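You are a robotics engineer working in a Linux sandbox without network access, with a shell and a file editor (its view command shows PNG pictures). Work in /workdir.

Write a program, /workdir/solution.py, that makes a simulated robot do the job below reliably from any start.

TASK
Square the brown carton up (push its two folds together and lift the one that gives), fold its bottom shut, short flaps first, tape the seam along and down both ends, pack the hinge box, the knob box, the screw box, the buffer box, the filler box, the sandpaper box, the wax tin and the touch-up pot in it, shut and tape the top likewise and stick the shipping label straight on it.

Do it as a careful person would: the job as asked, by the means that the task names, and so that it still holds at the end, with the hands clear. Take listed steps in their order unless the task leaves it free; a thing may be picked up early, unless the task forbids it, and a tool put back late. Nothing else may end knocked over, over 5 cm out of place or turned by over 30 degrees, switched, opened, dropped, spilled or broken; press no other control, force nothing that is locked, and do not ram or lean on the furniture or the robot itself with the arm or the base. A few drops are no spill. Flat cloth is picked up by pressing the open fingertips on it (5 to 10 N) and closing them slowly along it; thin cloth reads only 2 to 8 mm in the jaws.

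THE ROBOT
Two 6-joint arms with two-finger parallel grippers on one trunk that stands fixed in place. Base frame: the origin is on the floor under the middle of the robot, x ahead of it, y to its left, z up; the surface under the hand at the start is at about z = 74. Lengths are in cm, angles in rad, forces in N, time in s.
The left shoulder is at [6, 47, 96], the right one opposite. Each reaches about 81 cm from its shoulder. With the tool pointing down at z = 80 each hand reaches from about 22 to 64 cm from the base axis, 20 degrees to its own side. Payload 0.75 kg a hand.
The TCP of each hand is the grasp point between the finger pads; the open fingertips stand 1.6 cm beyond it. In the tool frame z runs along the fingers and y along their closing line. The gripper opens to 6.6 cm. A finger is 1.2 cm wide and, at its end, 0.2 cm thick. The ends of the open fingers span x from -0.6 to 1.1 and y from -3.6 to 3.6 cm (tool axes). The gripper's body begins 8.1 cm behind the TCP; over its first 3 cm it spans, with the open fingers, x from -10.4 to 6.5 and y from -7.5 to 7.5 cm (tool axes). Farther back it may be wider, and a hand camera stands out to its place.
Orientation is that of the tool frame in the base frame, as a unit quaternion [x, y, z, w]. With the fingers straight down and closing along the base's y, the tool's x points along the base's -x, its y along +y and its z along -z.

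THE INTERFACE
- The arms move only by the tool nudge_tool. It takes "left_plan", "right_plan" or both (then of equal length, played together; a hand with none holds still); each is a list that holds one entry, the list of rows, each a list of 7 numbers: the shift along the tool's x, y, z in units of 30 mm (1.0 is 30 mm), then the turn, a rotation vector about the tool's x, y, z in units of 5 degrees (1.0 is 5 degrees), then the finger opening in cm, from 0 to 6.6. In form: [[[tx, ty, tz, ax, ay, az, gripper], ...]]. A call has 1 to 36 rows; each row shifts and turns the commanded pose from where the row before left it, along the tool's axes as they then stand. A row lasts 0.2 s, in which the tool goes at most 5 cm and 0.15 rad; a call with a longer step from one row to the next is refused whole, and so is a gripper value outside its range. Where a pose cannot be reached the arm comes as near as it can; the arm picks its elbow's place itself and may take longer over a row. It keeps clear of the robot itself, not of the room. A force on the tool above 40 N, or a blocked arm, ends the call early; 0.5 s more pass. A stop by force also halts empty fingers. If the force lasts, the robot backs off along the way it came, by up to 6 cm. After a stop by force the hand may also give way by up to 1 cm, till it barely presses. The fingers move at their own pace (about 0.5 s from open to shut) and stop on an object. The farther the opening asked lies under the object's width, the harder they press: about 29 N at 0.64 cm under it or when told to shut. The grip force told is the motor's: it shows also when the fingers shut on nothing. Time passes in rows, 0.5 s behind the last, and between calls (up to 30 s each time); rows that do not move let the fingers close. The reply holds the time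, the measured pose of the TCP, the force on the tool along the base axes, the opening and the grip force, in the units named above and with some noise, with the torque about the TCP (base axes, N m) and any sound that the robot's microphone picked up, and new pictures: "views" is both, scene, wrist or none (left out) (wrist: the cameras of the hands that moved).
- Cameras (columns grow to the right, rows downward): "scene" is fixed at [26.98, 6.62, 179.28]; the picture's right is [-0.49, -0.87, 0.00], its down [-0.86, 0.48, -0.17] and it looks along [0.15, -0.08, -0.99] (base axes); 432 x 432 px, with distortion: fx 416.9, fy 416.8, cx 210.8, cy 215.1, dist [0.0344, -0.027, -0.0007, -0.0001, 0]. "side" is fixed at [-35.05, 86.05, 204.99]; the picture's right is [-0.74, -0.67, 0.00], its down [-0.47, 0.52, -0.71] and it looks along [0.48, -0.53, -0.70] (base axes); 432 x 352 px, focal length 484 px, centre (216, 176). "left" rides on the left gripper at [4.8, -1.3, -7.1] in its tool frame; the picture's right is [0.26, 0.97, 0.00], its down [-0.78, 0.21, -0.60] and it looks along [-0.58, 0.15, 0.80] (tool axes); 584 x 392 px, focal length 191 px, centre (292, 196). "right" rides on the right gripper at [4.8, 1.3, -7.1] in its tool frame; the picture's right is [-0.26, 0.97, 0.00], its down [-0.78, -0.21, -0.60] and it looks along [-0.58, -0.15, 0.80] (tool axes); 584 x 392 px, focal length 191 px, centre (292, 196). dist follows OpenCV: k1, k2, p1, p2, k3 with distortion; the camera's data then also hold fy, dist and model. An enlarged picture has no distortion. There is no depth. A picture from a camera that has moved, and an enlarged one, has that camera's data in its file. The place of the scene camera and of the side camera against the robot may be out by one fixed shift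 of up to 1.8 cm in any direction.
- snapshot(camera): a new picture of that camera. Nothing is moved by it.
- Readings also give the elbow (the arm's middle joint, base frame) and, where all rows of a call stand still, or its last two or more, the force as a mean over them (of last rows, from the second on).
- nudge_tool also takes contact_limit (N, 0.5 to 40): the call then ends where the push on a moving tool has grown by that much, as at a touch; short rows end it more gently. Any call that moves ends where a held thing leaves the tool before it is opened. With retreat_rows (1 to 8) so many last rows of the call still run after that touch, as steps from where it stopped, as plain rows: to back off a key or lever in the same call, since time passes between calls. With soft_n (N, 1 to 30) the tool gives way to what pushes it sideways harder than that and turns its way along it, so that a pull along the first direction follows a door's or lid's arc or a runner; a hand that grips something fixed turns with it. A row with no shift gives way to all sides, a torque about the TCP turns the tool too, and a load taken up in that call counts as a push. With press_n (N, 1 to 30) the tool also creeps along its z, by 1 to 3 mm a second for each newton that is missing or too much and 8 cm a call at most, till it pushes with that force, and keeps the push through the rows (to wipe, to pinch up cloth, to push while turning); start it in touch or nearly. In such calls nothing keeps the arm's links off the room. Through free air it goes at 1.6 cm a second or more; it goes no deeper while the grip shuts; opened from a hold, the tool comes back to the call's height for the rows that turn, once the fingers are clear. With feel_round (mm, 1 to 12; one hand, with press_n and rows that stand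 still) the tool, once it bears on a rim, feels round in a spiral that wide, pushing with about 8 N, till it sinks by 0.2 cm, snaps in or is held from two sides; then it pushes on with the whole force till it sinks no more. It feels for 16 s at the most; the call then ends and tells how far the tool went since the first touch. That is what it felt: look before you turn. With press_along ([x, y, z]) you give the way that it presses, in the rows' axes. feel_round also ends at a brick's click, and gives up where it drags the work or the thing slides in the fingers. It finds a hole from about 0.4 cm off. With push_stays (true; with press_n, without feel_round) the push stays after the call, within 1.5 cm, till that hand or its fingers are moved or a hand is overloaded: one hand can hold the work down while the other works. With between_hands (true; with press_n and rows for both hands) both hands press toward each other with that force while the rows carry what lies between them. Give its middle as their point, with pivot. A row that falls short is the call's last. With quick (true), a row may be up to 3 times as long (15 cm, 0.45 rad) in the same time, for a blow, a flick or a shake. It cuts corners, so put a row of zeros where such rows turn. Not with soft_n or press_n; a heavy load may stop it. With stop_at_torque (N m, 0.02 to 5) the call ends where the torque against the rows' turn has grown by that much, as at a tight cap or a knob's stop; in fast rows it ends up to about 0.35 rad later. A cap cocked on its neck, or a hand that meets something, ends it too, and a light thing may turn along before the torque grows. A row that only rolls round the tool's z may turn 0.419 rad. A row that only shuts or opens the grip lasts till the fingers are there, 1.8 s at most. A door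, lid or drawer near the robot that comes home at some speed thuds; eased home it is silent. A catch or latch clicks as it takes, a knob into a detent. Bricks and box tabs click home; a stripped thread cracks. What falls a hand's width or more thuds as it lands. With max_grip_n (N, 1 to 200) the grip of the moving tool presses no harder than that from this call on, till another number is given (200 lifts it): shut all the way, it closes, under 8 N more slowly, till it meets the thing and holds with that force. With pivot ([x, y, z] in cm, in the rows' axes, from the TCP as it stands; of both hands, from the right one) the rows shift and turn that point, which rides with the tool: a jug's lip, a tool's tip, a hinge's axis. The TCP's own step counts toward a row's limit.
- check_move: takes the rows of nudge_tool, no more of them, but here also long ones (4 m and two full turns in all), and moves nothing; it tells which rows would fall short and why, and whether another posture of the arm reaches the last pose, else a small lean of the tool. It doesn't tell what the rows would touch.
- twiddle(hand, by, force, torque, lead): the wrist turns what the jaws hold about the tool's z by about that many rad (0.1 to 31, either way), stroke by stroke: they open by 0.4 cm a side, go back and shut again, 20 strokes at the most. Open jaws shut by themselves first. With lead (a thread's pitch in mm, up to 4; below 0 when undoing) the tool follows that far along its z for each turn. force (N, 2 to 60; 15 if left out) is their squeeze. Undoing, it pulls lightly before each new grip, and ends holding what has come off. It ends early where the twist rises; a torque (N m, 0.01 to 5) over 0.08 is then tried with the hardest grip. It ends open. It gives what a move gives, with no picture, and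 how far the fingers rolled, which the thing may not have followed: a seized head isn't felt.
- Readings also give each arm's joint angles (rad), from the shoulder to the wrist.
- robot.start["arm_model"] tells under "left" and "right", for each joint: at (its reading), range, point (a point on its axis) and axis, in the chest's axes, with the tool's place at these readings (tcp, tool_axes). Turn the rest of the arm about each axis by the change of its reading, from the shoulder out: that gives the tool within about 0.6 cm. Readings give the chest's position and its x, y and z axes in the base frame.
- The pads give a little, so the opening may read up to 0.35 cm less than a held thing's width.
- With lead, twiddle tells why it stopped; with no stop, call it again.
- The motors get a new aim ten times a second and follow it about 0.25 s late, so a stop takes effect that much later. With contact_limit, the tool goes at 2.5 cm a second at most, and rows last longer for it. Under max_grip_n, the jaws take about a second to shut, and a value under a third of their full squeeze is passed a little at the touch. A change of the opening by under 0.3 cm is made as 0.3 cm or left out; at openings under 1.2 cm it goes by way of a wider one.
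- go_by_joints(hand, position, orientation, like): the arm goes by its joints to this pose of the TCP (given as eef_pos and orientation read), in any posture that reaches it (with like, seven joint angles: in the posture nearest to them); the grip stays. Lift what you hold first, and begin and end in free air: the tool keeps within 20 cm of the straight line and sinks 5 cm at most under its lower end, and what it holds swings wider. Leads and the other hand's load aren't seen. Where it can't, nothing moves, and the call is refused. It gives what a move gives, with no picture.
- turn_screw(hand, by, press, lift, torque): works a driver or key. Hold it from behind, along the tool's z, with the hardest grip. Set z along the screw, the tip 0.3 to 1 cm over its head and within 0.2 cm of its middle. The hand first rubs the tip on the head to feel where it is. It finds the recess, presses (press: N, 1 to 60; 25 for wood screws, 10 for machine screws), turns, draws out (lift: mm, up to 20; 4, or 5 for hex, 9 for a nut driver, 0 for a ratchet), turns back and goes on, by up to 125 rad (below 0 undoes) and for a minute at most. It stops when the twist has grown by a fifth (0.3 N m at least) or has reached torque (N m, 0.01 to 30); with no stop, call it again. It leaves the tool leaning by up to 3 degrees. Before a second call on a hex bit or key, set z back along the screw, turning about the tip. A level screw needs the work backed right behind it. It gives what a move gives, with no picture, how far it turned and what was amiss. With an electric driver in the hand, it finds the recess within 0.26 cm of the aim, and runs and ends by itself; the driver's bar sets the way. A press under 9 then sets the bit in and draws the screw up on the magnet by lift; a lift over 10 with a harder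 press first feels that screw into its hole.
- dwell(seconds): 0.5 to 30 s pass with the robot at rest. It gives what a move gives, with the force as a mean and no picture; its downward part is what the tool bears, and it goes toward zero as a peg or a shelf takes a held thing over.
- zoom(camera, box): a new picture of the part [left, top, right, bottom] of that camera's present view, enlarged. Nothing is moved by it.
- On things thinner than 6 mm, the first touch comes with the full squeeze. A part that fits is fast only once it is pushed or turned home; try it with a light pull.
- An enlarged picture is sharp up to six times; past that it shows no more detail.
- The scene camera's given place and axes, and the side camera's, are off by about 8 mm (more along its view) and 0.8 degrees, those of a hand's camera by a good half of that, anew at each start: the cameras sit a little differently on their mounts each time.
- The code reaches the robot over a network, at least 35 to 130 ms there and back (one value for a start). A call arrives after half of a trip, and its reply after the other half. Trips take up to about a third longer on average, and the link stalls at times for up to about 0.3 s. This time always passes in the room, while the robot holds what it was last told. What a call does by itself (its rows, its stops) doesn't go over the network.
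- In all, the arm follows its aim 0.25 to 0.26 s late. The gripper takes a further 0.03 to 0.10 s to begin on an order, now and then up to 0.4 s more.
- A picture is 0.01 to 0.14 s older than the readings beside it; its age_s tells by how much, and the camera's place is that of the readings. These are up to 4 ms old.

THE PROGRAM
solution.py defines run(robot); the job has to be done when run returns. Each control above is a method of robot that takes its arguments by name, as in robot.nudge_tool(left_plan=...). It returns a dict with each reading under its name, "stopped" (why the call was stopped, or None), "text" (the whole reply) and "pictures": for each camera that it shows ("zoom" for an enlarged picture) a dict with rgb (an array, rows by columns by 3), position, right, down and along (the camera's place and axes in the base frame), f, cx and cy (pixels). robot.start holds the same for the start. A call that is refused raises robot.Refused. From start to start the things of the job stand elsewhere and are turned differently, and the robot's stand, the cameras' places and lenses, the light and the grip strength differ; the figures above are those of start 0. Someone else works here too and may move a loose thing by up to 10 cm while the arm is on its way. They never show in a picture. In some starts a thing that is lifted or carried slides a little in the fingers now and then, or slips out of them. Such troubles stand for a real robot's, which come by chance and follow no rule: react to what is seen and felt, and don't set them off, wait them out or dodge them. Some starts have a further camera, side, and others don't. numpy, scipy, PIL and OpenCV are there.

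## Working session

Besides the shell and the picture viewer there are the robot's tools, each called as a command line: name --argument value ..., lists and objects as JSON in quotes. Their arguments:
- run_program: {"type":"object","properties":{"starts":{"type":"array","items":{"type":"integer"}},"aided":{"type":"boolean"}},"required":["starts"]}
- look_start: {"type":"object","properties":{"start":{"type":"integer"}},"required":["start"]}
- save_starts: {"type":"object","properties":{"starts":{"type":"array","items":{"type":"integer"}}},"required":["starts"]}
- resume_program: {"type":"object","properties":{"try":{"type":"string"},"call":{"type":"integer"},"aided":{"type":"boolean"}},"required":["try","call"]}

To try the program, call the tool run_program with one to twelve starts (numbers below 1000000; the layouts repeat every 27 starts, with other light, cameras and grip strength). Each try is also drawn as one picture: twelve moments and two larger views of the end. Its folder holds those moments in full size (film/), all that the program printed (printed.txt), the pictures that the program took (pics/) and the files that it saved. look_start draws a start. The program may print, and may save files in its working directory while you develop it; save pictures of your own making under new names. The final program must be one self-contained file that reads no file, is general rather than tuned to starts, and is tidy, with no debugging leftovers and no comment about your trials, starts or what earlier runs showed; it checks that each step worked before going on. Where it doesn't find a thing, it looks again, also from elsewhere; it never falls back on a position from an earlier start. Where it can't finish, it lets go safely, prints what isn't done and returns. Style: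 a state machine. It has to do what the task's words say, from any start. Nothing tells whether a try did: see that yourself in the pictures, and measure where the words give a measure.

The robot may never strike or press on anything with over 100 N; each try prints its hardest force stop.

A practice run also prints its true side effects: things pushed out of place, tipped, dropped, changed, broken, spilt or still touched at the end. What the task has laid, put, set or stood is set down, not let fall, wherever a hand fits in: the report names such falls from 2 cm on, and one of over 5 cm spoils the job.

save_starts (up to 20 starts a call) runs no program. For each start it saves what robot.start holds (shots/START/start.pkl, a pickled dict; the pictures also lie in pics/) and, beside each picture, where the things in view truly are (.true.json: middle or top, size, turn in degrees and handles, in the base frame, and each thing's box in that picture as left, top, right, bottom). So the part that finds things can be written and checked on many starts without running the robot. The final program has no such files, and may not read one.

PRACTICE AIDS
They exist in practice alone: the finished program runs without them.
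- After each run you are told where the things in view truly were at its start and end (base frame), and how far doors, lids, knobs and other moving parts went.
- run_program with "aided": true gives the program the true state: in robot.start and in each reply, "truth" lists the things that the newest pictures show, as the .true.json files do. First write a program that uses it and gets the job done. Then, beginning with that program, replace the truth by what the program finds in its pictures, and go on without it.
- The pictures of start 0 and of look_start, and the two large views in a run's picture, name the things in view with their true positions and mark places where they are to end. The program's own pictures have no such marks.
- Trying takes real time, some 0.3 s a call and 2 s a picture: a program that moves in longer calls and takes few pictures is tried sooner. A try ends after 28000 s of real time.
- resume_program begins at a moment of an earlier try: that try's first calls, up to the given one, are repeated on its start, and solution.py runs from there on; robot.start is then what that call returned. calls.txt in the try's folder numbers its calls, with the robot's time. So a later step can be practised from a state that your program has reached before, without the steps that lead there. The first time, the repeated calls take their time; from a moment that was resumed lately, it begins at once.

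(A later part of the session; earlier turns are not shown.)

```bash
cd /workdir; cat src/d_plan.py
```

```text
# ---------------------------------------------------------------- rating ways

BENCH_TOP = Block("bench", Pose((70, 0, TABLE - 4)), (48, 100, 4))
STAND = Block("robot's stand", Pose((0, 0, 70)), (15.5, 70, 13.5))
MAST = Block("robot's mast", Pose((-24, 0, 110)), (9, 8, 50))
SLEEVE = 3.2 * np.vstack([np.eye(3), -np.eye(3)])
PLENTY = 4.0


def clearance(points, obstacles):
    """The least distance of the points from the obstacles, PLENTY at most."""
    low, high, least = points.min(axis=0) - PLENTY, points.max(axis=0) + PLENTY, PLENTY
    for obstacle in obstacles:
        if (obstacle.low < high).all() and (obstacle.high > low).all():
            near = points[((points > obstacle.low - least) & (points < obstacle.high + least)).all(axis=1)]
            least = max(-1, min(least, obstacle.distance(near).min(initial=PLENTY)))
    return least


def arm_points(hand, q, opening, load=None):
    elbow, wrist, tool = chain(hand, q)
    forearm = (np.linspace(elbow, wrist, 9)[:, None] + SLEEVE).reshape(-1, 3)
    return np.vstack([tool @ hull(opening), forearm, *([] if load is None else [tool @ load])])


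def arm_blocks(arm):
    elbow, wrist, tool = chain(arm.hand, arm.q)
    parts = [fingers(arm.grip), *BODY.values(), *([] if arm.load is None else [arm.load])]
    forearm = Block("other arm", Pose((elbow + wrist) / 2, axes(wrist - elbow, EZ + 0.1 * EX)), (3.5, 3.5, FOREARM / 2))
    return [forearm] + [Block.around("other arm", tool, part) for part in parts]


def ease(q):
    """Degrees left before the arm is at a limit, stretched, folded or straight in its wrist."""
    return min(slack(q), abs(q[4]) - 12, 165 - q[2], q[2] - 36)


def soft(share):
    """A merit that is full at 1 and falls steeply under 0.3."""
    return min(share, 1) - 4 * max(0.3 - share, 0)


def rate(hand, poses, opening=0, obstacles=(), posture=0, enough=1.5):
    """The merit of a row of tool poses, 2 at best and under 0 if the arm or the room hardly allow them."""
    path = [postures(hand, poses[0])[0][posture]]
    for pose in poses[1:]:
        path.append(inverse(hand, pose, path[-1]))
    least = min(map(ease, path))
    if least < -3:
        return 5 * least / 8 - 6
    room = min(clearance(arm_points(hand, q, opening), obstacles) for q in path) if obstacles else PLENTY
    merits = soft(least / 8), soft(room / enough)
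    return sum(merits) if min(merits) > 0 else min(merits) + min(max(merits), 0)


def best_of(options, merit):
    """The highest merit among the options, and that option."""
    return max(((merit(*option), option) for option in options), key=lambda pair: pair[0])


def joint_line(*stops):
    path = []
    for a, b in zip(stops, stops[1:]):
        path += list(np.linspace(a, b, int(np.max(np.abs(b - a) / vec(4, 4, 5, 7, 7, 8))) + 2)[1:])
    return path


def raised(hand, q, height):
    """The posture with the wrist at least so high and the tool turned the same."""
    _, wrist, tool = chain(hand, q)
    out = wrist - shoulder(hand)
    up = max(out[2], height - shoulder(hand)[2])
    inward = min(1, np.sqrt(max(56 ** 2 - up ** 2, 0)) / np.hypot(*out[:2]))
    return np.clip(inverse(hand, tool + (np.r_[out[:2] * inward, up] - out), q), JOINT_LOW + 5, JOINT_HIGH - 5)


def route(arm, goal, obstacles):
    """A path of joint angles to the goal that keeps clear of the obstacles."""
    hand, start = arm.hand, arm.aim + arm.offsets

    def room(q):
        return clearance(arm_points(hand, q, arm.grip, arm.load), obstacles)

    def shortfall(path):
        ends = [forward(hand, q).p for q in (start, goal)]
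        for q in path:
            away = [np.linalg.norm(forward(hand, q).p - end) for end in ends]
            yield min(2.2, *(have - 0.3 + cm / 6 for have, cm in zip(end_room, away))) - room(q)

    def detours():
        yield []
        for height in (104, 110, 116, 123, 130):
            up, down = raised(hand, start, height), raised(hand, goal, height)
            yield from ([up], [down], [up, down])
        dice = np.random.default_rng(0)
        for _ in range(120):
            height = dice.uniform(105, 132)
            middle = start + (goal - start) * dice.uniform(0, 1, 6) + dice.normal(0, 1, 6) * vec(14, 10, 12, 12, 14, 0)
            yield [raised(hand, q, height) for q in (start, np.clip(middle, JOINT_LOW + 8, JOINT_HIGH - 15), goal)]

    end_room, least, best = (room(start), room(goal)), np.inf, None
    for stops in detours():
        path, worst = joint_line(start, *stops, goal), 0
        for lack in shortfall(path):
            worst = max(worst, lack)
            if worst >= least:
                break
        else:
            least, best = worst, path
            if worst == 0:
                break
    if least > 2:
        raise NoWay(f"the {hand} arm has no free way")
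    return best


# ---------------------------------------------------------------- looking

def stance(x, y, z, head, pitch, roll=0):
    return tip_at((x, y, z), rz(head) @ ry(-pitch) @ DOWN @ rz(roll))


SURVEY = [(stance(31, 15, 103, -30, -5), stance(31, -15, 103, 30, -5)),
          (stance(34, 32, 106, 5, 0), stance(36, -42, 102, -10, 0)),
          (stance(47, 28, 106, -70, 35, -45), stance(48, -36, 104, 80, 35, 50)),
          (stance(55, 17, 99, -10, 18), stance(58, -26, 99, 10, 18)),
          (stance(44, 13, 95, 25, 8), stance(44, -14, 95, -25, 8)),
          (stance(30, 14, 92, -15, 50), stance(30, -14, 92, 15, 50)),
          (stance(24, 20, 112, 25, 30, 40), stance(24, -20, 112, -25, 30, -40)),
          (stance(38, 11, 110, -75, 30), stance(38, -11, 110, 75, 30))]
PARKED = {hand: stance(28, -33 * side, 110, 50 * side, 0) for hand, side in SIDE.items()}
LENS, CLEAR_VIEW = vec(4.8, 0, -7.1), 9


def vantage(arm, target, eyes, obstacles):
    """The merit and pose of the best way to have the target in clear view from one of these places."""
    def pose(eye, roll):
        R = axes(target - eye, shoulder(arm.hand) - eye - 20 * EZ) @ rz(roll) @ ry(CLEAR_VIEW)
        return Pose(eye - R @ LENS, R)

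    def merit(eye, roll):
        change = np.abs(postures(arm.hand, pose(eye, roll))[0][0] - arm.q).max()
        return rate(arm.hand, [pose(eye, roll)], OPEN, obstacles, enough=PLENTY) - change / 400

    value, option = best_of(product(eyes, range(-90, 91, 30)), merit)
    return value, pose(*option)


def eyes_above(hand, target, distance):
    home = heading(shoulder(hand) - target)
    return [target + rz(home + aside) @ ry(lean) @ EZ * distance for lean in (10, 30, 50) for aside in (-40, 0, 40)]


# ---------------------------------------------------------------- squaring and standing up

class Squaring:
    """The left fingers stop fold A while the right ones lead fold C up and over, so far that the carton springs
    back to square; on the way it is pushed `shift` to the right. A flat carton only gives if the tips of the shut
    fingers squeeze it right on its two crease lines; one that gapes is met at the angle `start`."""

    STOPPED, LAST = 92, 137
    CREASES = {LEFT: 0.25, RIGHT: 0.9}

    def __init__(self, blank, start, shift, x=0.0):
        self.blank, self.start, self.shift, self.x = blank, start, shift, x
        self.stop_style, self.lead_style = (27, 27, 0), (22, 0)
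        self.heights, self.bent = dict(self.CREASES), False

    def frame(self, angle):
        return self.blank @ Pose((0, -self.shift * ramp(angle, max(self.start, 56), self.STOPPED), 0))

    def carton(self, angle, reached=0):
        frame = self.frame(max(angle, reached))
        return Carton(LYING, *(frame @ vec(0, -2 * WIDE * cosd(angle), 0))[:2], heading(frame.R[:, 0]), 90 - angle)

    def press(self, angle):
        """How far each hand aims into the carton."""
        return np.interp(angle, (12, 30, 50), (0.8 if self.start else 1.65, 0.8, 0.4))

    def stop(self, angle, out=None):
        least, most, pitch = self.stop_style
        R = ry(-pitch * ramp(angle, 20, 60)) @ rx(-np.clip(angle - 43, least, most)) @ DOWN
        _, y, z = (tip_at((0, 0, 0), R) @ hull(0)).T
        inside = (-y - z / np.tan(np.radians(max(angle, 20))))[z < 2 * WIDE * sind(max(angle, 20))].max()
        rise = 1.1 * ramp(angle, 42, 56)
        out = max(inside, 0.2) + (-self.press(angle) if out is None else out) - rise * cosd(angle) / sind(max(angle, 20))
        height = self.heights[LEFT] - 0.3 * ramp(angle, 15, 40) + rise
        return self.frame(angle) @ tip_at((self.x, FOLD_A + out, height), R)

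    def lead(self, angle, out=None):
        tilt, pitch = self.lead_style
        along = vec(0, -cosd(angle), sind(angle))
        ridge = vec(self.x, HINGE_B, 0.3) + 17.1 * along
        R = ry(-pitch * ramp(angle, 30, 90)) @ rx(np.interp(angle, (30, 90, 150), (tilt, 24, 18))) @ DOWN
        under = 0.8 * ramp(angle, self.start + 16, self.start + 4) if self.start else 0
        tip = ridge + vec(0, -0.2, np.interp(angle, (0, 6), (self.heights[RIGHT] - 0.3, 0)) - under)
        tip += unit(vec(self.x, FOLD_A, 0.3) - ridge) * (self.press(angle) if out is None else -out)
        tip -= along * np.interp(angle, (8, 40, 85, 105, 135), (0, 0.4, 0.9, 0.9, 0.2))
        return self.frame(self.LAST if self.bent else angle) @ tip_at(tip, R)

    def angles(self, last, step):
        return np.linspace(self.start, last, int((last - self.start) / step) + 2)

    def stop_way(self):
        beside = self.stop(self.start, 1.3) + -self.CREASES[LEFT] * EZ
        return [beside + 7 * EZ, beside, *map(self.stop, self.angles(self.STOPPED, 16))]

    def lead_way(self):
        beside = self.lead(self.start, 1.8) if self.start else self.lead(0, 1.3) + -self.CREASES[RIGHT] * EZ
        return [beside + 7 * EZ, beside, *map(self.lead, self.angles(self.LAST, 20))]

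    def sweep(self):
        angles = self.angles(self.LAST + 3, 10)
        return np.vstack([self.carton(max(a, 3)).points() for a in angles] + [self.carton(60, self.LAST).points()])

    def room(self):
        """The points near the bench that the carton and the hands pass through."""
        hands = [pose @ hull(0) for pose in self.stop_way()[1::2]] + [self.lead_way()[1] @ hull(0)]
        points = np.vstack([self.sweep(), *hands])
        return points[points[:, 2] < TABLE + 9]

    def choose_styles(self, obstacles):
        def left(*style):
            self.stop_style = style
            return rate(LEFT, self.stop_way(), 0, obstacles, enough=1.2) + (style[0] + style[1]) / 200 - style[2] / 100

        def right(*style):
            self.lead_style = style
            return rate(RIGHT, self.lead_way(), 0, obstacles) + style[0] / 40 - style[1] / 100 - 0.5

        tilts = [(27, 40), (27, 27)] + [(14, 36), (14, 20)] * bool(self.start)
        a, self.stop_style = best_of([(*tilt, pitch) for tilt in tilts for pitch in (0, 15)], left)
        b, self.lead_style = best_of(product((27, 20), (0, 12, 24, 34)), right)
        return min(a, b) + (a + b) / 4


def plan_squaring(blank, start, obstacles, goods=(), slide=False):
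    """The merit and the plan. The goods can be set aside and, with `slide`, the flat carton be slid to a better
    place first; it should come to lie where both arms work well."""
    def place(pull, push, shift):
        plan = Squaring(blank @ Pose((-pull, push, 0)), start, shift)
        x, y, _ = plan.frame(plan.LAST).p
        room = plan.room()
        effort = (pull + push) / 15 + 0.5 * bool(pull + push) + shift / 60
        effort += 0.4 * sum(clearance(room, good.blocks()) < 0.9 for good in goods)
        return 1.5 * soft(clearance(room, obstacles) / 1.4) - abs(x - 40) / 25 - abs(y + 10) / 25 - effort, plan

    slides = product((0, 3, 6, 9), (0, 2.5, 4.5, 6.5)) if slide else [(0, 0)]
    places = [place(*way, shift) for way in slides for shift in range(0, 25, 3)]
    plans = [(merit - abs(x) / 20, Squaring(plan.blank, start, plan.shift, x))
             for merit, plan in sorted(places, key=lambda pair: -pair[0])[:8] for x in (0, -2.5, 2)]
    return max(((merit + plan.choose_styles(obstacles), plan) for merit, plan in plans), key=lambda pair: pair[0])


def plan_sliding(blank, goal, obstacles):
    """The hand and its way that drag the flat carton along under the open fingertips."""
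    def way(hand, roll, pitch):
        R = ry(-pitch) @ DOWN @ rz(roll)
        return [pose @ tip_at((0, HINGE_B + 3.5, 0), R) for pose in (blank, blank.toward(goal, 1.25))]

    options = product(SIDE, (0, -45, 45, -90, 90), (0, 15))
    option = best_of(options, lambda *o: rate(o[0], [way(*o)[0] + 7 * EZ, *way(*o)], 5, obstacles) - abs(o[1]) / 300 - o[2] / 30)[1]
    return option[0], way(*option)


def end_tool(hand, tilt):
    """The tool closing across the seam, tilted from straight down to point away from this hand's end."""
    return axes((0, SIDE[hand] * sind(tilt), -cosd(tilt)), (0, -SIDE[hand], 0))


class Standing:
    """The left hand pinches the upper long flap of the lying carton and stands the carton on its other flaps."""

    MIDDLE = Pose((0, 0, -HIGH))

    def __init__(self, carton, goal, swing, lift, early):
        self.carton, self.goal, self.lift, self.early = carton, goal, lift, early
        self.pinch = Pose((WIDE, 1, 7.4), end_tool(LEFT, swing))
        self.held = flap_pose(Pose(), 0, 1, -4) @ flap_pose(Pose(), 0, 1, 0).inv() @ self.pinch

    def approach(self):
        grasp = self.carton.top @ self.pinch
        return [grasp + self.carton.foot.R @ vec(-4.5, 2.5, 0.4), grasp]

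    def tops(self):
        first, last = self.carton.top @ self.MIDDLE + self.lift * EZ, self.goal.top @ self.MIDDLE + 5 * EZ
        return [Pose(first.toward(last, min(1, part * self.early)).p, first.toward(last, part).R) @ self.MIDDLE.inv()
                for part in np.linspace(0, 1, 11)]

    def carry(self):
        return [top @ self.held for top in self.tops()]

    def merit(self, obstacles):
        body = self.carton.top.inv() @ self.carton.points()
        room = min(clearance(top @ body, obstacles) for top in self.tops())
        return min(rate(LEFT, [*self.approach(), *self.carry(), self.goal.top @ self.pinch], 4, obstacles), 2 * soft(room / 2.5))


def plan_standing(carton, work, obstacles):
    def plan(swing, lift, early, yaw):
        return Standing(carton, Carton(BOTTOM_UP, *work.p[:2], yaw), swing, lift, early)

    merit, option = best_of(product((35, 25, 45, 55), (10, 13), (1, 2.5), (45, 35)),
                            lambda *o: plan(*o).merit(obstacles) - abs(o[0] - 35) / 100 - o[1] / 100 - o[2] / 50 + o[3] / 100)
    return merit, plan(*option)


# ---------------------------------------------------------------- flaps and tape

SHORT_ARC = [(6 * sind(a) - 0.3 * cosd(a), 6 * cosd(a) + 0.2 * sind(a)) for a in range(0, 61, 10)] + \
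            [(5.3, 2), (5.3, 1), (5.2, 0), (4.8, -1), (4.3, -2.5), (3.6, -4)]


def short_pusher(carton, hand, inward, up, gap=6.4, squared=0.0):
    """The inner fingertip so far in from this hand's short flap's hinge; the outer finger straddles the wall."""
    side = SIDE[hand]
    hinge = Pose((WIDE, -side * LONG, 0), rz(-carton.shear * (1 - squared))) @ Pose((-WIDE, 0, 0), rz(90 - 90 * side))
    return carton.top @ hinge @ tip_at((2.5, inward - gap / 2, up), ry(-15) @ DOWN)


def long_pusher(top, hand, angle, out=0.0, radius=6.3, shift=(0, 0, 0)):
    """The open fingertips on this hand's long flap."""
    side = -SIDE[hand]
    flap = flap_pose(top @ Pose(4 * EY), 0, side, angle)
    tilt, twist = (45, np.interp(angle, (0, 80), (-28, 0))) if hand == LEFT else (33, 0)
    R = turn(flap.R[:, 0], twist) @ top.R @ rz(90 + 90 * side) @ ry(-tilt) @ DOWN
    return tip_at(flap @ vec(0.5 + out, 0, radius) + top.R @ shift, R)


def seam_holder(top, up):
    """The open left hand, a finger on each long flap."""
    return top @ tip_at((0, 7, up), end_tool(LEFT, 35))


GUN_GRIP = Pose((-4.1, -1.7, GUN_HIGH - 0.55), DOWN @ rz(180))
GUN_HANGING = Pose((-5.1, -1.7, -1.35), axes((0.735, 0, -0.68), EX))
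Stretch = namedtuple("Stretch", "first last normal depth leans lengths")
NEAR_END = Stretch(vec(0, -13.6, -3.5), vec(0, -13.6, -0.5), -EY, 1.9, (-20, -20), 2)
SEAM = Stretch(vec(0, -11.5, 1.4), vec(0, 11.5, 1.4), EZ, 0.8, (-12, -12, -5, 16), 14)
FAR_END = Stretch(vec(0, 13.6, -0.6), vec(0, 13.6, -3.6), EY, 2.2, (66, 66), 17)


def gun_at(top, point, lean, skew=0):
    """The gun with its roller at this point of the carton's top frame, its handle leaning toward +y.
    At the far end it is skewed toward the arm."""
    R = ry(-skew * ramp(lean, 16, 45)) @ rx(-lean) @ np.c_[-EZ, -EY, -EX]
    return top @ Pose(point - R @ ROLLER, R)


def plan_skew(top, hanging):
    def merit(skew):
        q = postures(RIGHT, gun_at(top, FAR_END.first + EY, FAR_END.leans[0], skew) @ hanging)[0][0]
        return min((q[2] - 36) / 3, slack(q)) - skew / 10

    return max(range(0, 15, 2), key=merit)


def plan_gun_grip(gun, home, obstacles):
    """The tool's pose in the gun's frame for taking it where it lies and laying it back at `home`."""
    def grip(twist, pitch):
        return Pose(GUN_GRIP.p, ry(-pitch) @ rz(twist) @ GUN_GRIP.R)

    def merit(twist, pitch):
        way = [grip(twist, pitch) + up for up in (vec(0, 0, 0), 5 * EZ, vec(-4, 0, 14))]
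        reach = min(rate(RIGHT, [place @ pose for pose in way], 5, obstacles) for place in (gun, home))
        return reach - abs(twist) / 20 - abs(pitch) / 30

    return grip(*best_of(product((0, -6, 6, -12, 12), (0, -8, 8)), merit)[1])


# ---------------------------------------------------------------- turning over

def squeezers(bottom, out, aslant=0.0, steep=0.0):
    """Both hands on the end walls; `bottom` lies in the taped bottom, z toward the top."""
    poses = {}
    for hand, swing, pitch in ((LEFT, 41 * aslant, 25 * steep - 12 * aslant), (RIGHT, 24 * aslant, 22 * steep)):
        side, lean = SIDE[hand], rx(-SIDE[hand] * pitch) @ rz(swing)
        up = EZ * 2.5 * (1 if pitch >= 0 else -1)
        tip = vec(0, -side * (LONG + out + 0.5 * abs(sind(swing))), 6.4) + up - lean @ up
        poses[hand] = bottom @ tip_at(tip, lean @ axes((0, side, 0), EX))
    return poses


def needed_room(work, packing):
    """Points that the carton and the hands pass just over the bench once the carton stands."""
    outline = patch(-WIDE, WIDE, -LONG, LONG) + 1.5 * EZ
    points = [work.toward(packing, part) @ outline for part in np.linspace(0, 1, 8)]
    points += [pose @ hull(5) for out in (0, 1.8) for pose in squeezers(packing, out, 0, 1).values()]
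    points = np.vstack(points)
    return points[points[:, 2] < TABLE + 6]


# ---------------------------------------------------------------- goods

FLOOR, HOVER = 0.6, 6.0
LONG_ENDS, SHORT_ENDS, ON_TOP = [(3.5, 1), (3.5, -1)], [(-3.5, 1), (-3.5, -1)], (3, 0)
SLOTS = {"filler box": LONG_ENDS, "sandpaper box": LONG_ENDS, "buffer box": [*SHORT_ENDS, ON_TOP],
         "wax tin": [*SHORT_ENDS, ON_TOP], "screw box": [*SHORT_ENDS, ON_TOP], "hinge box": [(3.7, 0)],
         "knob box": [(-3.7, 0.3), (-3.7, -0.3)], "touch-up pot": [(-3.7, 0.3), (-3.7, -0.3)]}
Pick = namedtuple("Pick", "hand pitch yaw lean")


def item_grip(item, pitch, yaw=0.0, lean=0.0):
    """The tool in the item's frame, closing across its width."""
    R = rz(yaw) @ rx(lean) @ ry(-pitch) @ DOWN
    tips = max(0.6 + 2.6 * abs(sind(lean)), item.height - 2.3) + 0.3 * abs(sind(pitch))
    return Pose(EZ * (tips - TIP * R[2, 2]) + R[:, 1] * R[2, 1] * (item.height / 2 - tips - TIP) - 0.25 * R[:, 0], R)


def wide_for(item, spare=2.2):
    return round(min(OPEN, item.width + spare), 1)


def pick_options(item, obstacles):
    """For each hand and pitch, the best way to take the item with its merit, best first."""
    period = 15 if item.round else 90 if item.length < item.width + 0.5 else 180
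    found = []
    for hand, pitch in product(SIDE, range(-48, 49, 6)):
        def merit(yaw, off, lean):
            grasp = item.pose @ item_grip(item, pitch, yaw + off, lean)
            above = [grasp, grasp + 4 * EZ]
            return rate(hand, above, wide_for(item, 2.2 + abs(off) / 20), obstacles, enough=1.2) - abs(off) / 30 - abs(lean) / 15

        value, style = best_of(product(range(0, 360, period), [0] if item.round else (0, -12, 12, -24, 24), [0]), merit)
        if value < 0.8 and not item.round:
            value, style = best_of(product(range(0, 360, period), (0, -12, 12, -24, 24), (0, -9, 9, -17, 17)), merit)
        if value > -0.2:
            found.append((value - abs(pitch) / 80, Pick(hand, pitch, style[0] + style[1], style[2])))
    return sorted(found, reverse=True)


def in_slot(foot, item, place, facing, lean, nod):
    """The held item's frame at its place; it leans so that the hand stays between the flaps."""
    x, y, z = place
    R = ry(-np.sign(x) * lean) @ rz(-90 * facing) @ ry(-nod)
    return foot @ Pose((x, y, z + item.width / 2 * sind(lean) + item.length / 2 * abs(sind(nod))), R)


def way_into(foot, hand, place, release):
    """Tool poses from over the carton's flaps down to the release."""
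    over = Pose(foot @ vec(0, place[1] * 0.3, 24), release.R)
    for _ in range(10):
        if ease(postures(hand, over)[0][0]) < 4:
            over = Pose(over.p, turn(np.cross(EZ, shoulder(hand) - over.p), 4) @ over.R)
    return [over, release + (8.5 - place[2]) * EZ, release]


def plan_packing(item, picks, foot, place, obstacles):
    """The merit, the best of the picks and the way of holding the item at its place (facing, lean, nod)."""
    def merit(pick, facing, lean, nod):
        release = in_slot(foot, item, place, facing, lean, nod) @ item_grip(item, pick.pitch)
        way = [release + (8.5 - place[2]) * part * EZ for part in (0, 0.5, 1)]
        return rate(pick.hand, way, wide_for(item, 1.2), obstacles, enough=0.7) - abs(nod) / 25 - lean / 100

    found = (-np.inf, None, None)
    for taking, pick in picks:
        if taking + 1.85 + min(taking, 1.85) > found[0]:
            placing, style = best_of(product([pick], (1, -1), (15, 19, 23), (0, -8, 8, -14, 14)), merit)
            found = max(found, (taking + placing + min(taking, placing), pick, style[1:]), key=lambda one: one[0])
    return found


def plan_setting_aside(item, busy, clutter, obstacles):
    """The merit, the pick and the held item's frame at a free place, away from the `busy` points."""
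    places = np.mgrid[24:66:1.5, -60:44:1.5, TABLE + 1:TABLE + 2].reshape(3, -1).T
    free = np.min([cKDTree(busy[:, :2]).query(places[:, :2])[0] + 0.5, clutter.margin(places) + 1,
                   *(obstacle.distance(places) for obstacle in obstacles)], axis=0) - np.hypot(item.length, item.width) / 2

    found = (-np.inf, None, None)
    for taking, pick in pick_options(item, obstacles)[:10]:
        stretch = np.linalg.norm((places - shoulder(pick.hand))[:, :2], axis=1)
        liking = 1.5 * np.minimum(free / 2.5, 1) - np.maximum(stretch - 52, 0) / 14 - np.maximum(26 - stretch, 0) / 10
        liking -= np.linalg.norm(places - item.pose.p, axis=1) / 150
        liking[(free < 0.3) | (stretch > 57 + 20 * abs(sind(pick.pitch)))] = -np.inf
        for _ in range(5):
            k = liking.argmax()
            if taking + 2 + min(taking, 2) + liking[k] <= found[0]:
                break
            spot, outward = places[k, :2], heading(places[k] - shoulder(pick.hand))

            def merit(aside):
                release = on_table(*spot, outward + aside) @ item_grip(item, pick.pitch)
                return rate(pick.hand, [release, release + 4 * EZ], wide_for(item), obstacles) - abs(wrap(aside, 180)) / 90

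            placing, (aside,) = best_of(product(range(-180, 180, 30)), merit)
            found = max(found, (taking + placing + min(taking, placing) + liking[k], pick, on_table(*spot, outward + aside)),
                        key=lambda one: one[0])
            liking[np.linalg.norm(places - places[k], axis=1) < 5] = -np.inf
    return found


def plan_dragging(item, obstacles):
    """The merit, the hand and its way that drag the item toward that hand's shoulder under the fingertips."""
    outline = item.pose @ patch(-item.length / 2, item.length / 2, -item.width / 2, item.width / 2) + 1.5 * EZ

    def way(hand, aside, pitch, swing):
        home = heading(shoulder(hand) - item.pose.p)
        first = tip_at(item.pose.p + (item.height - 0.9) * EZ, rz(home + 180 + swing) @ ry(-pitch) @ DOWN)
        return [first + HOVER * EZ, first, first + 8 * rz(home + aside)[:, 0]]

    def merit(hand, aside, pitch, swing):
        poses = way(hand, aside, pitch, swing)
        room = min(clearance(outline + (poses[2].p - poses[1].p) * part, obstacles) + 1.5 - 1.5 * part for part in (0.3, 0.6, 1))
        return rate(hand, poses, 2, obstacles) + 2 * soft(room / 3) - abs(aside) / 90 - pitch / 100 - abs(swing) / 100

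    value, option = best_of(product(SIDE, range(-80, 81, 20), (10, 25, 40, 52), (0, -30, 30)), merit)
    return value, option[0], way(*option)


# ---------------------------------------------------------------- the label

LABEL_OVER = (15, 12, 1.2)
LABEL_WAY = [(15, 6, 1.2), (15, 4.3, 1.2), (17, 3, 0.55), (21, 1.5, 0.1), (25, 0.5, 0)]
LABEL_OFF = [(25, 1.1, -2), (27, 2.5, -3.5), (38, 7, -3.5)]


def label_tool(sheet, swing, pitch, up=0.0, ahead=0.0):
    """The tool that pinches the free end of a label lying at `sheet`."""
    return sheet @ tip_at((1.5 - LABEL_LONG + ahead, 0, up), rz(swing) @ ry(pitch) @ axes(EX, EY))


def label_place(top, facing):
    return top @ Pose((3.8, 0, 0.3), rz(90 * facing))


def plan_label(label, top, obstacles, carton):
    """The merit, the swing and pitch at which the right hand takes the label, and the way it faces on the carton."""
    sheet = label + FEEDER_HIGH * EZ

    def merit(swing, pitch, facing):
        pinch = label_tool(sheet, swing, pitch)
        back = sheet.R @ rz(swing) @ -EX
        laying = [label_tool(label_place(top, facing), swing, *step) for step in (LABEL_OVER, *LABEL_WAY[::4], *LABEL_OFF)]
        return min(rate(RIGHT, [pinch + 3.5 * back, pinch, pinch + 4 * back + 11 * EZ], 2.5, obstacles + carton, 1, 1.0),
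                   rate(RIGHT, laying, 0, obstacles, 1)) - abs(swing) / 80 - abs(pitch - 15) / 50

    return best_of(product(range(-50, 71, 10), (15, 21, 27), (-1, 1)), merit)
```

```bash
cd /workdir; cat src/a_base.py src/b_shapes.py
```

```text
"""Square up, tape, pack, seal and label the brown carton. Lengths in cm, base frame."""
import re
from collections import Counter, namedtuple
from functools import lru_cache
from itertools import product

import cv2
import numpy as np
from scipy import ndimage
from scipy.spatial import cKDTree
from scipy.spatial.transform import Rotation

LEFT, RIGHT = "left", "right"
SIDE = {LEFT: -1, RIGHT: 1}
TABLE = 74.0
TIP = 1.6
OPEN = 6.6


class Trouble(Exception):
    """A step that could not be done or did not work."""


class NoWay(Trouble):
    """A pose that the arm cannot get to."""


# ---------------------------------------------------------------- geometry

def vec(*values):
    return np.array(values, float)


EX, EY, EZ = np.eye(3)


def unit(v):
    return np.asarray(v, float) / np.linalg.norm(v)


def turn(axis, degrees):
    return cv2.Rodrigues(unit(axis) * np.radians(degrees))[0]


def rx(degrees):
    c, s = np.cos(np.radians(degrees)), np.sin(np.radians(degrees))
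    return np.array([[1, 0, 0], [0, c, -s], [0, s, c]])


def ry(degrees):
    c, s = np.cos(np.radians(degrees)), np.sin(np.radians(degrees))
    return np.array([[c, 0, s], [0, 1, 0], [-s, 0, c]])


def rz(degrees):
    c, s = np.cos(np.radians(degrees)), np.sin(np.radians(degrees))
    return np.array([[c, -s, 0], [s, c, 0], [0, 0, 1]])


def sind(degrees):
    return np.sin(np.radians(degrees))


def cosd(degrees):
    return np.cos(np.radians(degrees))


def heading(v):
    return np.degrees(np.arctan2(v[1], v[0]))


def wrap(degrees, period=360):
    return (degrees + period / 2) % period - period / 2


def ramp(value, start, end):
    return np.clip((value - start) / (end - start), 0, 1)


def rotvec(R):
    return Rotation.from_matrix(R).as_rotvec()


def from_rotvec(v):
    return cv2.Rodrigues(np.array(v, float))[0]


def axes(z, x):
    """The rotation with this z axis whose x axis is nearest to x."""
    z = unit(z)
    x = unit(np.asarray(x, float) - z * np.dot(x, z))
    return np.c_[x, np.cross(z, x), z]


DOWN = axes(-EZ, -EX)


class Pose:
    def __init__(self, p=(0, 0, 0), R=np.eye(3)):
        self.p, self.R = np.array(p, float), np.array(R, float)

    def __matmul__(self, other):
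        if isinstance(other, Pose):
            return Pose(self.p + self.R @ other.p, self.R @ other.R)
        return np.asarray(other, float) @ self.R.T + self.p

    def __add__(self, shift):
        return Pose(self.p + shift, self.R)

    def inv(self):
        return Pose(-self.R.T @ self.p, self.R.T)

    def ahead(self, cm):
        return self + self.R[:, 2] * cm

    def toward(self, other, part):
        return Pose(self.p + (other.p - self.p) * part, self.R @ from_rotvec(rotvec(self.R.T @ other.R) * part))

    def gap(self, other):
        """Distance in cm and angle in degrees to the other pose."""
        cosine = np.clip((np.trace(self.R.T @ other.R) - 1) / 2, -1, 1)
        return np.linalg.norm(self.p - other.p), np.degrees(np.arccos(cosine))


def tip_at(point, R):
    """The tool pose that has its fingertips at the point."""
    return Pose(point, R).ahead(-TIP)


def on_table(x, y, yaw):
    return Pose((x, y, TABLE), rz(yaw))


# ---------------------------------------------------------------- kinematics (joint angles in degrees)

UPPER_ARM = vec(6, 0, 30)
FOREARM, HAND = 30.0, 20.0
JOINT_LOW = vec(-175, -104, 2, -175, -105, -175)
JOINT_HIGH = vec(109, 70, 178, 175, 126, 175)
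FLANGE = np.array([[0, 0, 1], [0, 1, 0], [-1, 0, 0.0]])


def shoulder(hand):
    return vec(6, -47 * SIDE[hand], 96)


def chain(hand, q):
    """Elbow, wrist and tool pose at these joint angles."""
    s = SIDE[hand]
    upper = rz(s * q[0]) @ ry(q[1])
    fore = upper @ ry(q[2] - 90)
    elbow = shoulder(hand) + upper @ UPPER_ARM
    wrist = elbow + fore[:, 0] * FOREARM
    last = fore @ rx(s * q[3]) @ ry(q[4]) @ rx(s * q[5])
    return elbow, wrist, Pose(wrist + last[:, 0] * HAND, last @ FLANGE)


def forward(hand, q):
    return chain(hand, q)[2]


def postures(hand, pose):
    """Both wrist postures for a tool pose, and how many cm of stretch the arm has to spare."""
    s = SIDE[hand]
    w = pose.p - pose.R[:, 2] * HAND - shoulder(hand)
    d, upper = np.linalg.norm(w), np.linalg.norm(UPPER_ARM)
    bend = np.arctan2(UPPER_ARM[0], UPPER_ARM[2])
    lift = np.arccos(np.clip((upper ** 2 + d * d - FOREARM ** 2) / (2 * upper * d), -1, 1))
    fold = np.arccos(np.clip((d * d - upper ** 2 - FOREARM ** 2) / (2 * upper * FOREARM), -1, 1))
    arm = np.degrees([s * np.arctan2(w[1], w[0]), np.arctan2(np.hypot(w[0], w[1]), w[2]) - lift - bend, fold + bend])
    M = (rz(s * arm[0]) @ ry(arm[1] + arm[2] - 90)).T @ pose.R @ FLANGE.T
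    found = [np.r_[arm, np.degrees([s * np.arctan2(f * M[1, 0], -f * M[2, 0]), f * np.arccos(np.clip(M[0, 0], -1, 1)),
                                    s * np.arctan2(f * M[0, 1], f * M[0, 2])])] for f in (1, -1)]
    return found, upper + FOREARM - d


def inverse(hand, pose, near):
    """The joint angles for a tool pose that continue from `near`."""
    found = [near + wrap(q - near) for q in postures(hand, pose)[0]]
    return min(found, key=lambda q: np.abs(q - near).sum())


def slack(q):
    """Degrees left to the nearest joint limit, the stretched elbow counting as one."""
    return min((q - JOINT_LOW).min(), (JOINT_HIGH - q).min(), q[2] - 28)


def sag_and_friction(hand, q):
    """By how many degrees gravity pulls the joints off their command and friction holds them back."""
    elbow, wrist, tool = chain(hand, q)
    outward = rz(SIDE[hand] * q[0])[:, 0]
    load = (0.5 * elbow + 0.6 * wrist + 0.3 * tool.p - 1.4 * shoulder(hand)) @ outward / 50
    return vec(0, 1.16 * load - 0.4, 0, 0, 0.1, 0), vec(0.15, 0.33 + 0.79 * abs(load), 0.55, 0.3, 0.3, 0.3)


# ---------------------------------------------------------------- motion

class Arm:
    """One arm: its calibration, where it is and what it has been told."""

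    def __init__(self, hand, reading):
        self.hand = hand
        self.offsets = np.zeros(6)
        self.play = np.zeros(6)
        self.mount = Pose()
        self.load = None
        self.gain = np.ones(3)
        self.way = np.zeros(6)
        self.bias = np.zeros(6)
        self.traits = np.tile(vec(0, 1), (6, 1))
        self.doubt = np.tile(np.diag([0.2, 0.3]) ** 2, (6, 1, 1))
        self.read(reading)
        self.grip = min(OPEN, self.opening)
        self.command = self.reported
        self.aim = self.joints.copy()

    def read(self, reading):
        name = self.hand + "_"
        self.joints = np.degrees(np.array(reading[name + "joint angles"])[[0, 1, 3, 4, 5, 6]])
        self.reported = Pose(reading[name + "eef_pos"], Rotation.from_quat(reading[name + "orientation"]).as_matrix())
        self.opening = reading[name + "opening"]
        self.force = np.array(reading[name + "force"])

    @property
    def q(self):
        return self.joints + self.offsets

    @property
    def pose(self):
        """Where the tool truly is."""
        return forward(self.hand, self.q)

    @property
    def goal(self):
        """Where the tool was last sent."""
        return forward(self.hand, self.aim + self.offsets)

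    @property
    def tip(self):
        return self.pose.ahead(TIP).p

    def lag(self, q):
        """How far the joints rest from their command, given the way they last moved."""
        sag, friction = sag_and_friction(self.hand, q)
        return sag + self.traits[:, 0] - self.way * friction * self.traits[:, 1]

    def learn(self):
        """After a move through free air: refines each joint's sag and friction."""
        friction = sag_and_friction(self.hand, self.joints)[1]
        for j, miss in enumerate(self.joints - self.aim + self.bias):
            if abs(self.way[j]) == 1 and abs(miss) < 1.3:
                row = vec(1, -self.way[j] * friction[j])
                gain = self.doubt[j] @ row / (row @ self.doubt[j] @ row + 0.25 ** 2)
                self.traits[j] += gain * miss
                self.doubt[j] += np.diag([0.04, 0.02]) ** 2 - np.outer(gain, row @ self.doubt[j])

    def resting_command(self):
        """The command under which the arm would rest where it is."""
        return forward(self.hand, self.joints - self.lag(self.joints))

    def commands(self, path):
        """Tool commands that lead the joints along a path of true joint angles, in spite of friction."""
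        poses = []
        for q in path:
            q = q - self.offsets
            self.way = np.clip(self.way + (q - self.aim) / 0.15, -1, 1)
            self.bias *= np.exp(-np.abs(q - self.aim).max() / 25)
            self.aim = q
            poses.append(forward(self.hand, q - self.lag(q) - self.bias))
        return poses


class Motion:
    """Moves one or both hands along paths of true tool poses."""

    def __init__(self, robot):
        self.robot = robot
        self.reply = robot.start
        self.heard = Counter()
        self.arms = {hand: Arm(hand, robot.start) for hand in SIDE}

    def take(self, reply):
        self.reply = reply
        self.heard.update(re.findall(r"\w+", " ".join(re.findall(r"heard:(.*)", reply["text"]))))
        for arm in self.arms.values():
            arm.read(reply)
        return reply

    def play(self, commands, **options):
        """Sends tool commands row by row; returns why the robot stopped, or None."""
        rows = {hand: [] for hand in commands}
        ends = {hand: [self.arms[hand].command] for hand in commands}
        for step in zip(*commands.values()):
            gaps = [ends[hand][-1].gap(pose) for hand, pose in zip(commands, step)]
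            parts = int(max(max(cm / 4.8, angle / 8.3) for cm, angle in gaps)) + 1
            for hand, pose in zip(commands, step):
                first = ends[hand][-1]
                for k in range(1, parts + 1):
                    ends[hand].append(first.toward(pose, k / parts))
                    change = ends[hand][-2].inv() @ ends[hand][-1]
                    rows[hand].append([*(change.p / 3), *(np.degrees(rotvec(change.R)) / 5), self.arms[hand].grip])
        count = len(next(iter(rows.values())))
        size = -(-count // -(-count // 36))
        for first in range(0, count, size):
            plans = {hand + "_plan": [np.array(rows[hand][first:first + size]).tolist()] for hand in rows}
            reply = self.take(self.robot.nudge_tool(**plans, **options))
            short = re.search(r".*out of reach.*", reply["text"])
            stopped = reply["stopped"] or short and short.group()
            if stopped:
                self.resume(stopped, {hand: poses[first:first + size + 1] for hand, poses in ends.items()})
                return stopped
        for hand in commands:
            self.arms[hand].command = ends[hand][-1]
        return None

    def resume(self, why, ends):
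        """Finds where the commands stand after a stop."""
        row = re.search(r"row (\d+)", why)
        for hand, poses in ends.items():
            arm = self.arms[hand]
            k = min(int(row.group(1)), len(poses) - 1) if row else 0
            arm.command = arm.reported
            if "out of reach" in why:
                arm.command = arm.resting_command() if hand + " hand out of reach" in self.reply["text"] else poses[k]
            elif row and "row's line" in why:
                way = poses[k].p - poses[k - 1].p
                arm.command = poses[k]
                if np.linalg.norm(way) > 0.02:
                    arm.command = poses[k] + unit(way) * (unit(way) @ (arm.reported.p - poses[k].p))
            arm.aim = arm.joints.copy()

    def trace(self, paths, free=True, **options):
        """Follows paths of true joint angles, one row for each entry; `free` if nothing pushes back."""
        joints = np.stack([np.vstack([self.arms[hand].aim + self.arms[hand].offsets, path])
                           for hand, path in paths.items()])
        parts = np.ceil(np.abs(np.diff(joints, axis=1)).max(axis=(0, 2)) / 11 + 1e-6).astype(int)
        stopped = self.play({hand: self.arms[hand].commands(
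            [q for a, b, n in zip(path, path[1:], parts) for q in np.linspace(a, b, n + 1)[1:]])
            for hand, path in zip(paths, joints)}, **options)
        if free and not stopped:
            for hand in paths:
                self.arms[hand].learn()
        return stopped

    def move(self, speed=3.0, spin=7.0, **options):
        """Goes straight through the tool poses given as left= and right=, at `speed` cm a row."""
        legs = {hand: options.pop(hand) for hand in SIDE if hand in options}
        legs = {hand: [self.arms[hand].goal] + ([way] if isinstance(way, Pose) else list(way))
                for hand, way in legs.items()}
        paths = {hand: [self.arms[hand].aim + self.arms[hand].offsets] for hand in legs}
        for k in range(max(map(len, legs.values())) - 1):
            pairs = {hand: (way[min(k, len(way) - 1)], way[min(k + 1, len(way) - 1)]) for hand, way in legs.items()}
            gaps = [a.gap(b) for a, b in pairs.values()]
            count = max(1, int(np.ceil(max(max(cm / speed, angle / spin) for cm, angle in gaps) - 1e-3)))
            for hand, (a, b) in pairs.items():
                for i in range(1, count + 1):
                    paths[hand].append(inverse(hand, a.toward(b, i / count), paths[hand][-1]))
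        return self.trace({hand: path[1:] for hand, path in paths.items()}, **options)

    def swing(self, **options):
        """Goes by the joints to the true joint angles given as left= and right=."""
        goals = {hand: options.pop(hand) for hand in SIDE if hand in options}
        starts = {hand: self.arms[hand].aim + self.arms[hand].offsets for hand in goals}
        count = max(int(np.max(np.abs(goals[hand] - starts[hand]) / vec(4, 4, 5, 7, 7, 8))) + 1 for hand in goals)
        return self.trace({hand: np.linspace(starts[hand], goals[hand], count + 1)[1:] for hand in goals}, **options)

    def settle(self, *hands, within=0.25, tries=3):
        """In free air: takes out what is left between each tool and its goal."""
        for _ in range(tries):
            commands = {}
            for hand in hands:
                arm = self.arms[hand]
                cm, angle = arm.pose.gap(arm.goal)
                error = arm.joints - arm.aim
                if cm > 1.5 or angle > 3:
                    arm.command = arm.resting_command()
                    arm.bias = np.zeros(6)
                elif cm > within or angle > 5 * within:
                    arm.bias = np.clip(arm.bias + 0.8 * error, -2, 2)
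                else:
                    continue
                arm.way = np.where(np.abs(error) > 0.3, -0.8 * np.sign(error), arm.way)
                commands[hand] = arm.commands([arm.aim + arm.offsets] * 2)
            if not commands:
                return
            self.play(commands)

    def jaws(self, rows=3, **options):
        """Sets the finger openings given as left= and right=."""
        hands = [hand for hand in SIDE if hand in options]
        for hand in hands:
            self.arms[hand].grip = options.pop(hand)
        return self.play({hand: [self.arms[hand].command] * rows for hand in hands}, **options)


# ---------------------------------------------------------------- shapes

LONG, WIDE, HIGH, FLAP = 12.15, 8.65, 5.05, 8.5
LABEL_LONG, LABEL_WIDE, FEEDER_HIGH = 5.7, 3.8, 7.5


class Block:
    """An upright or tilted box, for keeping clear of it."""

    def __init__(self, name, pose, half):
        self.name, self.pose, self.half = name, pose, np.array(half, float)
        self.low, self.high = pose.p - abs(pose.R) @ self.half, pose.p + abs(pose.R) @ self.half

    @classmethod
    def around(cls, name, pose, points):
        low, high = points.min(axis=0), points.max(axis=0)
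        return cls(name, pose @ Pose((low + high) / 2), (high - low) / 2)

    def distance(self, points):
        out = self.excess((points - self.pose.p) @ self.pose.R)
        return np.linalg.norm(np.maximum(out, 0), axis=-1) + np.minimum(out.max(axis=-1), 0)

    def excess(self, local):
        return np.abs(local) - self.half


class Cylinder(Block):
    def excess(self, local):
        return np.stack([np.hypot(local[..., 0], local[..., 1]), np.abs(local[..., 2])], axis=-1) - self.half[[0, 2]]


def lofted(*sections):
    """Points on the skin of a body given by cross-sections (z, x low, x high, y low, y high)."""
    sections = np.array(sections, float)
    points = []
    for a, b in zip(sections, sections[1:]):
        for z, x0, x1, y0, y1 in np.linspace(a, b, int(np.abs(b - a).max() / 1.2) + 2):
            points += [(x, y, z) for x in np.linspace(x0, x1, int((x1 - x0) / 1.3) + 2)
                       for y in np.linspace(y0, y1, int((y1 - y0) / 1.3) + 2)
                       if x in (x0, x1) or y in (y0, y1) or z == sections[0, 0]]
    return np.unique(np.round(points, 2), axis=0)


FINGER = lofted((TIP, -0.4, 0.9, 0, 0.15), (-4, -2.4, 2.6, 0.45, 2.4), (-5.5, -2.9, 2.9, 0.55, 2.6), (-7.5, -2, 2, 0.7, 2.6))
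BODY = {"rail": lofted((-7.5, -2, 2, -7.6, 7.6), (-10.3, -2.4, 2.4, -7.6, 7.6)),
        "wrist": lofted((-8.8, -3.9, 3.2, -2.2, 2.2), (-13.6, -3.9, 3, -2.5, 2.5), (-22, -3, 3, -3, 3)),
        "housing": lofted((-9.7, -10.4, -10, -2.3, 2.3), (-11.4, -11.4, -4, -2.3, 2.3),
                          (-12.3, -11.8, -4, -2.3, 2.3), (-14.2, -8.2, -4, -2.3, 2.3)),
        "camera": lofted((-7, 3, 6.1, -2.4, 2.4), (-9.2, 3, 6.1, -2.4, 2.4))}


def fingers(opening):
    one = FINGER + EY * opening / 2
    return np.vstack([one, one * vec(1, -1, 1)])


@lru_cache
def hull(opening):
    """Points on the whole hand."""
    return np.vstack([fingers(opening), *BODY.values()])


def corners(low, high):
    return np.array([(x, y, z) for x in (low[0], high[0]) for y in (low[1], high[1]) for z in (low[2], high[2])], float)


def patch(x0, x1, y0, y1):
    """Points that cover a level rectangle."""
    return np.array([(x, y, 0) for x in np.linspace(x0, x1, int((x1 - x0) / 1.5) + 2)
                     for y in np.linspace(y0, y1, int((y1 - y0) / 1.5) + 2)])


def drum(centre, radius, low, high):
    return np.array([centre + radius * rz(a)[:, 0] + z * EZ for a in range(0, 360, 20) for z in (low, high)])


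def flap_pose(top, end, side, degrees):
    """Frame on the hinge of the flap at an end or a side (-1 or 1): z along the flap, x out of its outer face."""
    hinge = Pose(vec(side * WIDE, end * LONG, 0.3 * abs(side)), rz(heading((side, end))))
    return top @ hinge @ Pose(R=ry(-degrees))


LYING, BOTTOM_UP, UPRIGHT = "lying", "bottom up", "upright"


class Carton:
    """The opened carton. `top` lies in the mouth that is worked on, z out of it, y along the seam, square to
    the long wall at +x. `flaps` are the angles at that mouth: the short ones at -y and +y, the long at -x and +x."""

    def __init__(self, stance, x, y, yaw, shear=0.0, *flaps):
        self.stance, self.shear, self.flaps = stance, shear, tuple(flaps or (0, 0, 0, 0))
        self.values = vec(x, y, yaw, shear, *self.flaps)
        self.depth = 2 * HIGH + FLAP * (stance != UPRIGHT)
        self.foot = on_table(x, y, yaw)
        self.top = self.foot + EZ * (self.depth + 0.1 * (stance == UPRIGHT))
        if stance == LYING:
            self.top = self.foot @ Pose((-HIGH, 0, WIDE * (2 * cosd(shear) - 1)), ry(-90))

    def folded(self, *flaps):
        return Carton(self.stance, *self.values[:4], *flaps)

    def sheared(self, shear, turned=0):
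        """The carton lying on the same spot, sheared so and turned by so much."""
        x, y, _ = self.foot @ vec(0, 2 * WIDE * (sind(self.shear) - sind(shear)), 0)
        return Carton(LYING, x, y, self.values[2] + turned, shear)

    def around(self):
        """Like cartons, shifted and turned about this one."""
        return [self] + [Carton(self.stance, *(self.values + np.r_[x, y, yaw, np.zeros(5)]))
                         for x, y in ((0, 0), (7, 0), (0, 7), (-7, 0), (0, -7)) for yaw in (-25, 25)]

    def panels(self):
        """The corners of the four walls and the four flaps."""
        back = np.array([(WIDE, -LONG, 0), (WIDE, LONG, 0)])
        front = back + 2 * WIDE * vec(-cosd(self.shear), sind(self.shear), 0)
        edges = np.array([(front[0], back[0]), (back[1], front[1]), (front[1], front[0]), back])
        along = edges[:, 1] - edges[:, 0]
        inward = np.cross(EZ, along) / np.linalg.norm(along, axis=1, keepdims=True)
        angles = np.array(self.flaps)[:, None]
        hinges = edges + 0.3 * EZ * vec(0, 0, 1, 1)[:, None, None]
        tips = hinges + FLAP * (inward * sind(angles) + EZ * cosd(angles))[:, None]
        walls = np.concatenate([edges, edges - EZ * self.depth], axis=1)
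        return self.top @ np.concatenate([walls, np.concatenate([hinges, tips], axis=1)])

    def shapes(self):
        panels = self.panels()
        return [*panels, *([panels[:2, 2:].reshape(-1, 3)] if self.stance == UPRIGHT else [])]

    def blocks(self):
        return [Block("carton", Pose((b + c) / 2, axes(c - a, b - a)),
                      (np.linalg.norm(b - a) / 2, 0.15, np.linalg.norm(c - a) / 2)) for a, b, c, _ in self.panels()]

    def points(self):
        u, v = np.mgrid[0:1:9j, 0:1:7j].reshape(2, -1, 1)
        return np.vstack([a + u * (b - a) + v * (c - a) for a, b, c, _ in self.panels()])


ROLLER = vec(14.1, -5.15, 0)
ROLL, ROLL_RADIUS = vec(3.85, 0.7, 0), 5.3
GUN_HIGH = 2.9
GUN = np.vstack([drum(ROLL, ROLL_RADIUS, -2.9, 2.5), drum(ROLL, ROLL_RADIUS, -1, 1), drum(ROLLER, 1.2, -2.6, 2.6),
                 [vec(x, -1.7 + y, z) for x in np.arange(-15, -1.5, 1.2) for y in (-1.1, 1.1) for z in (-1.7, 1.7)]])
```

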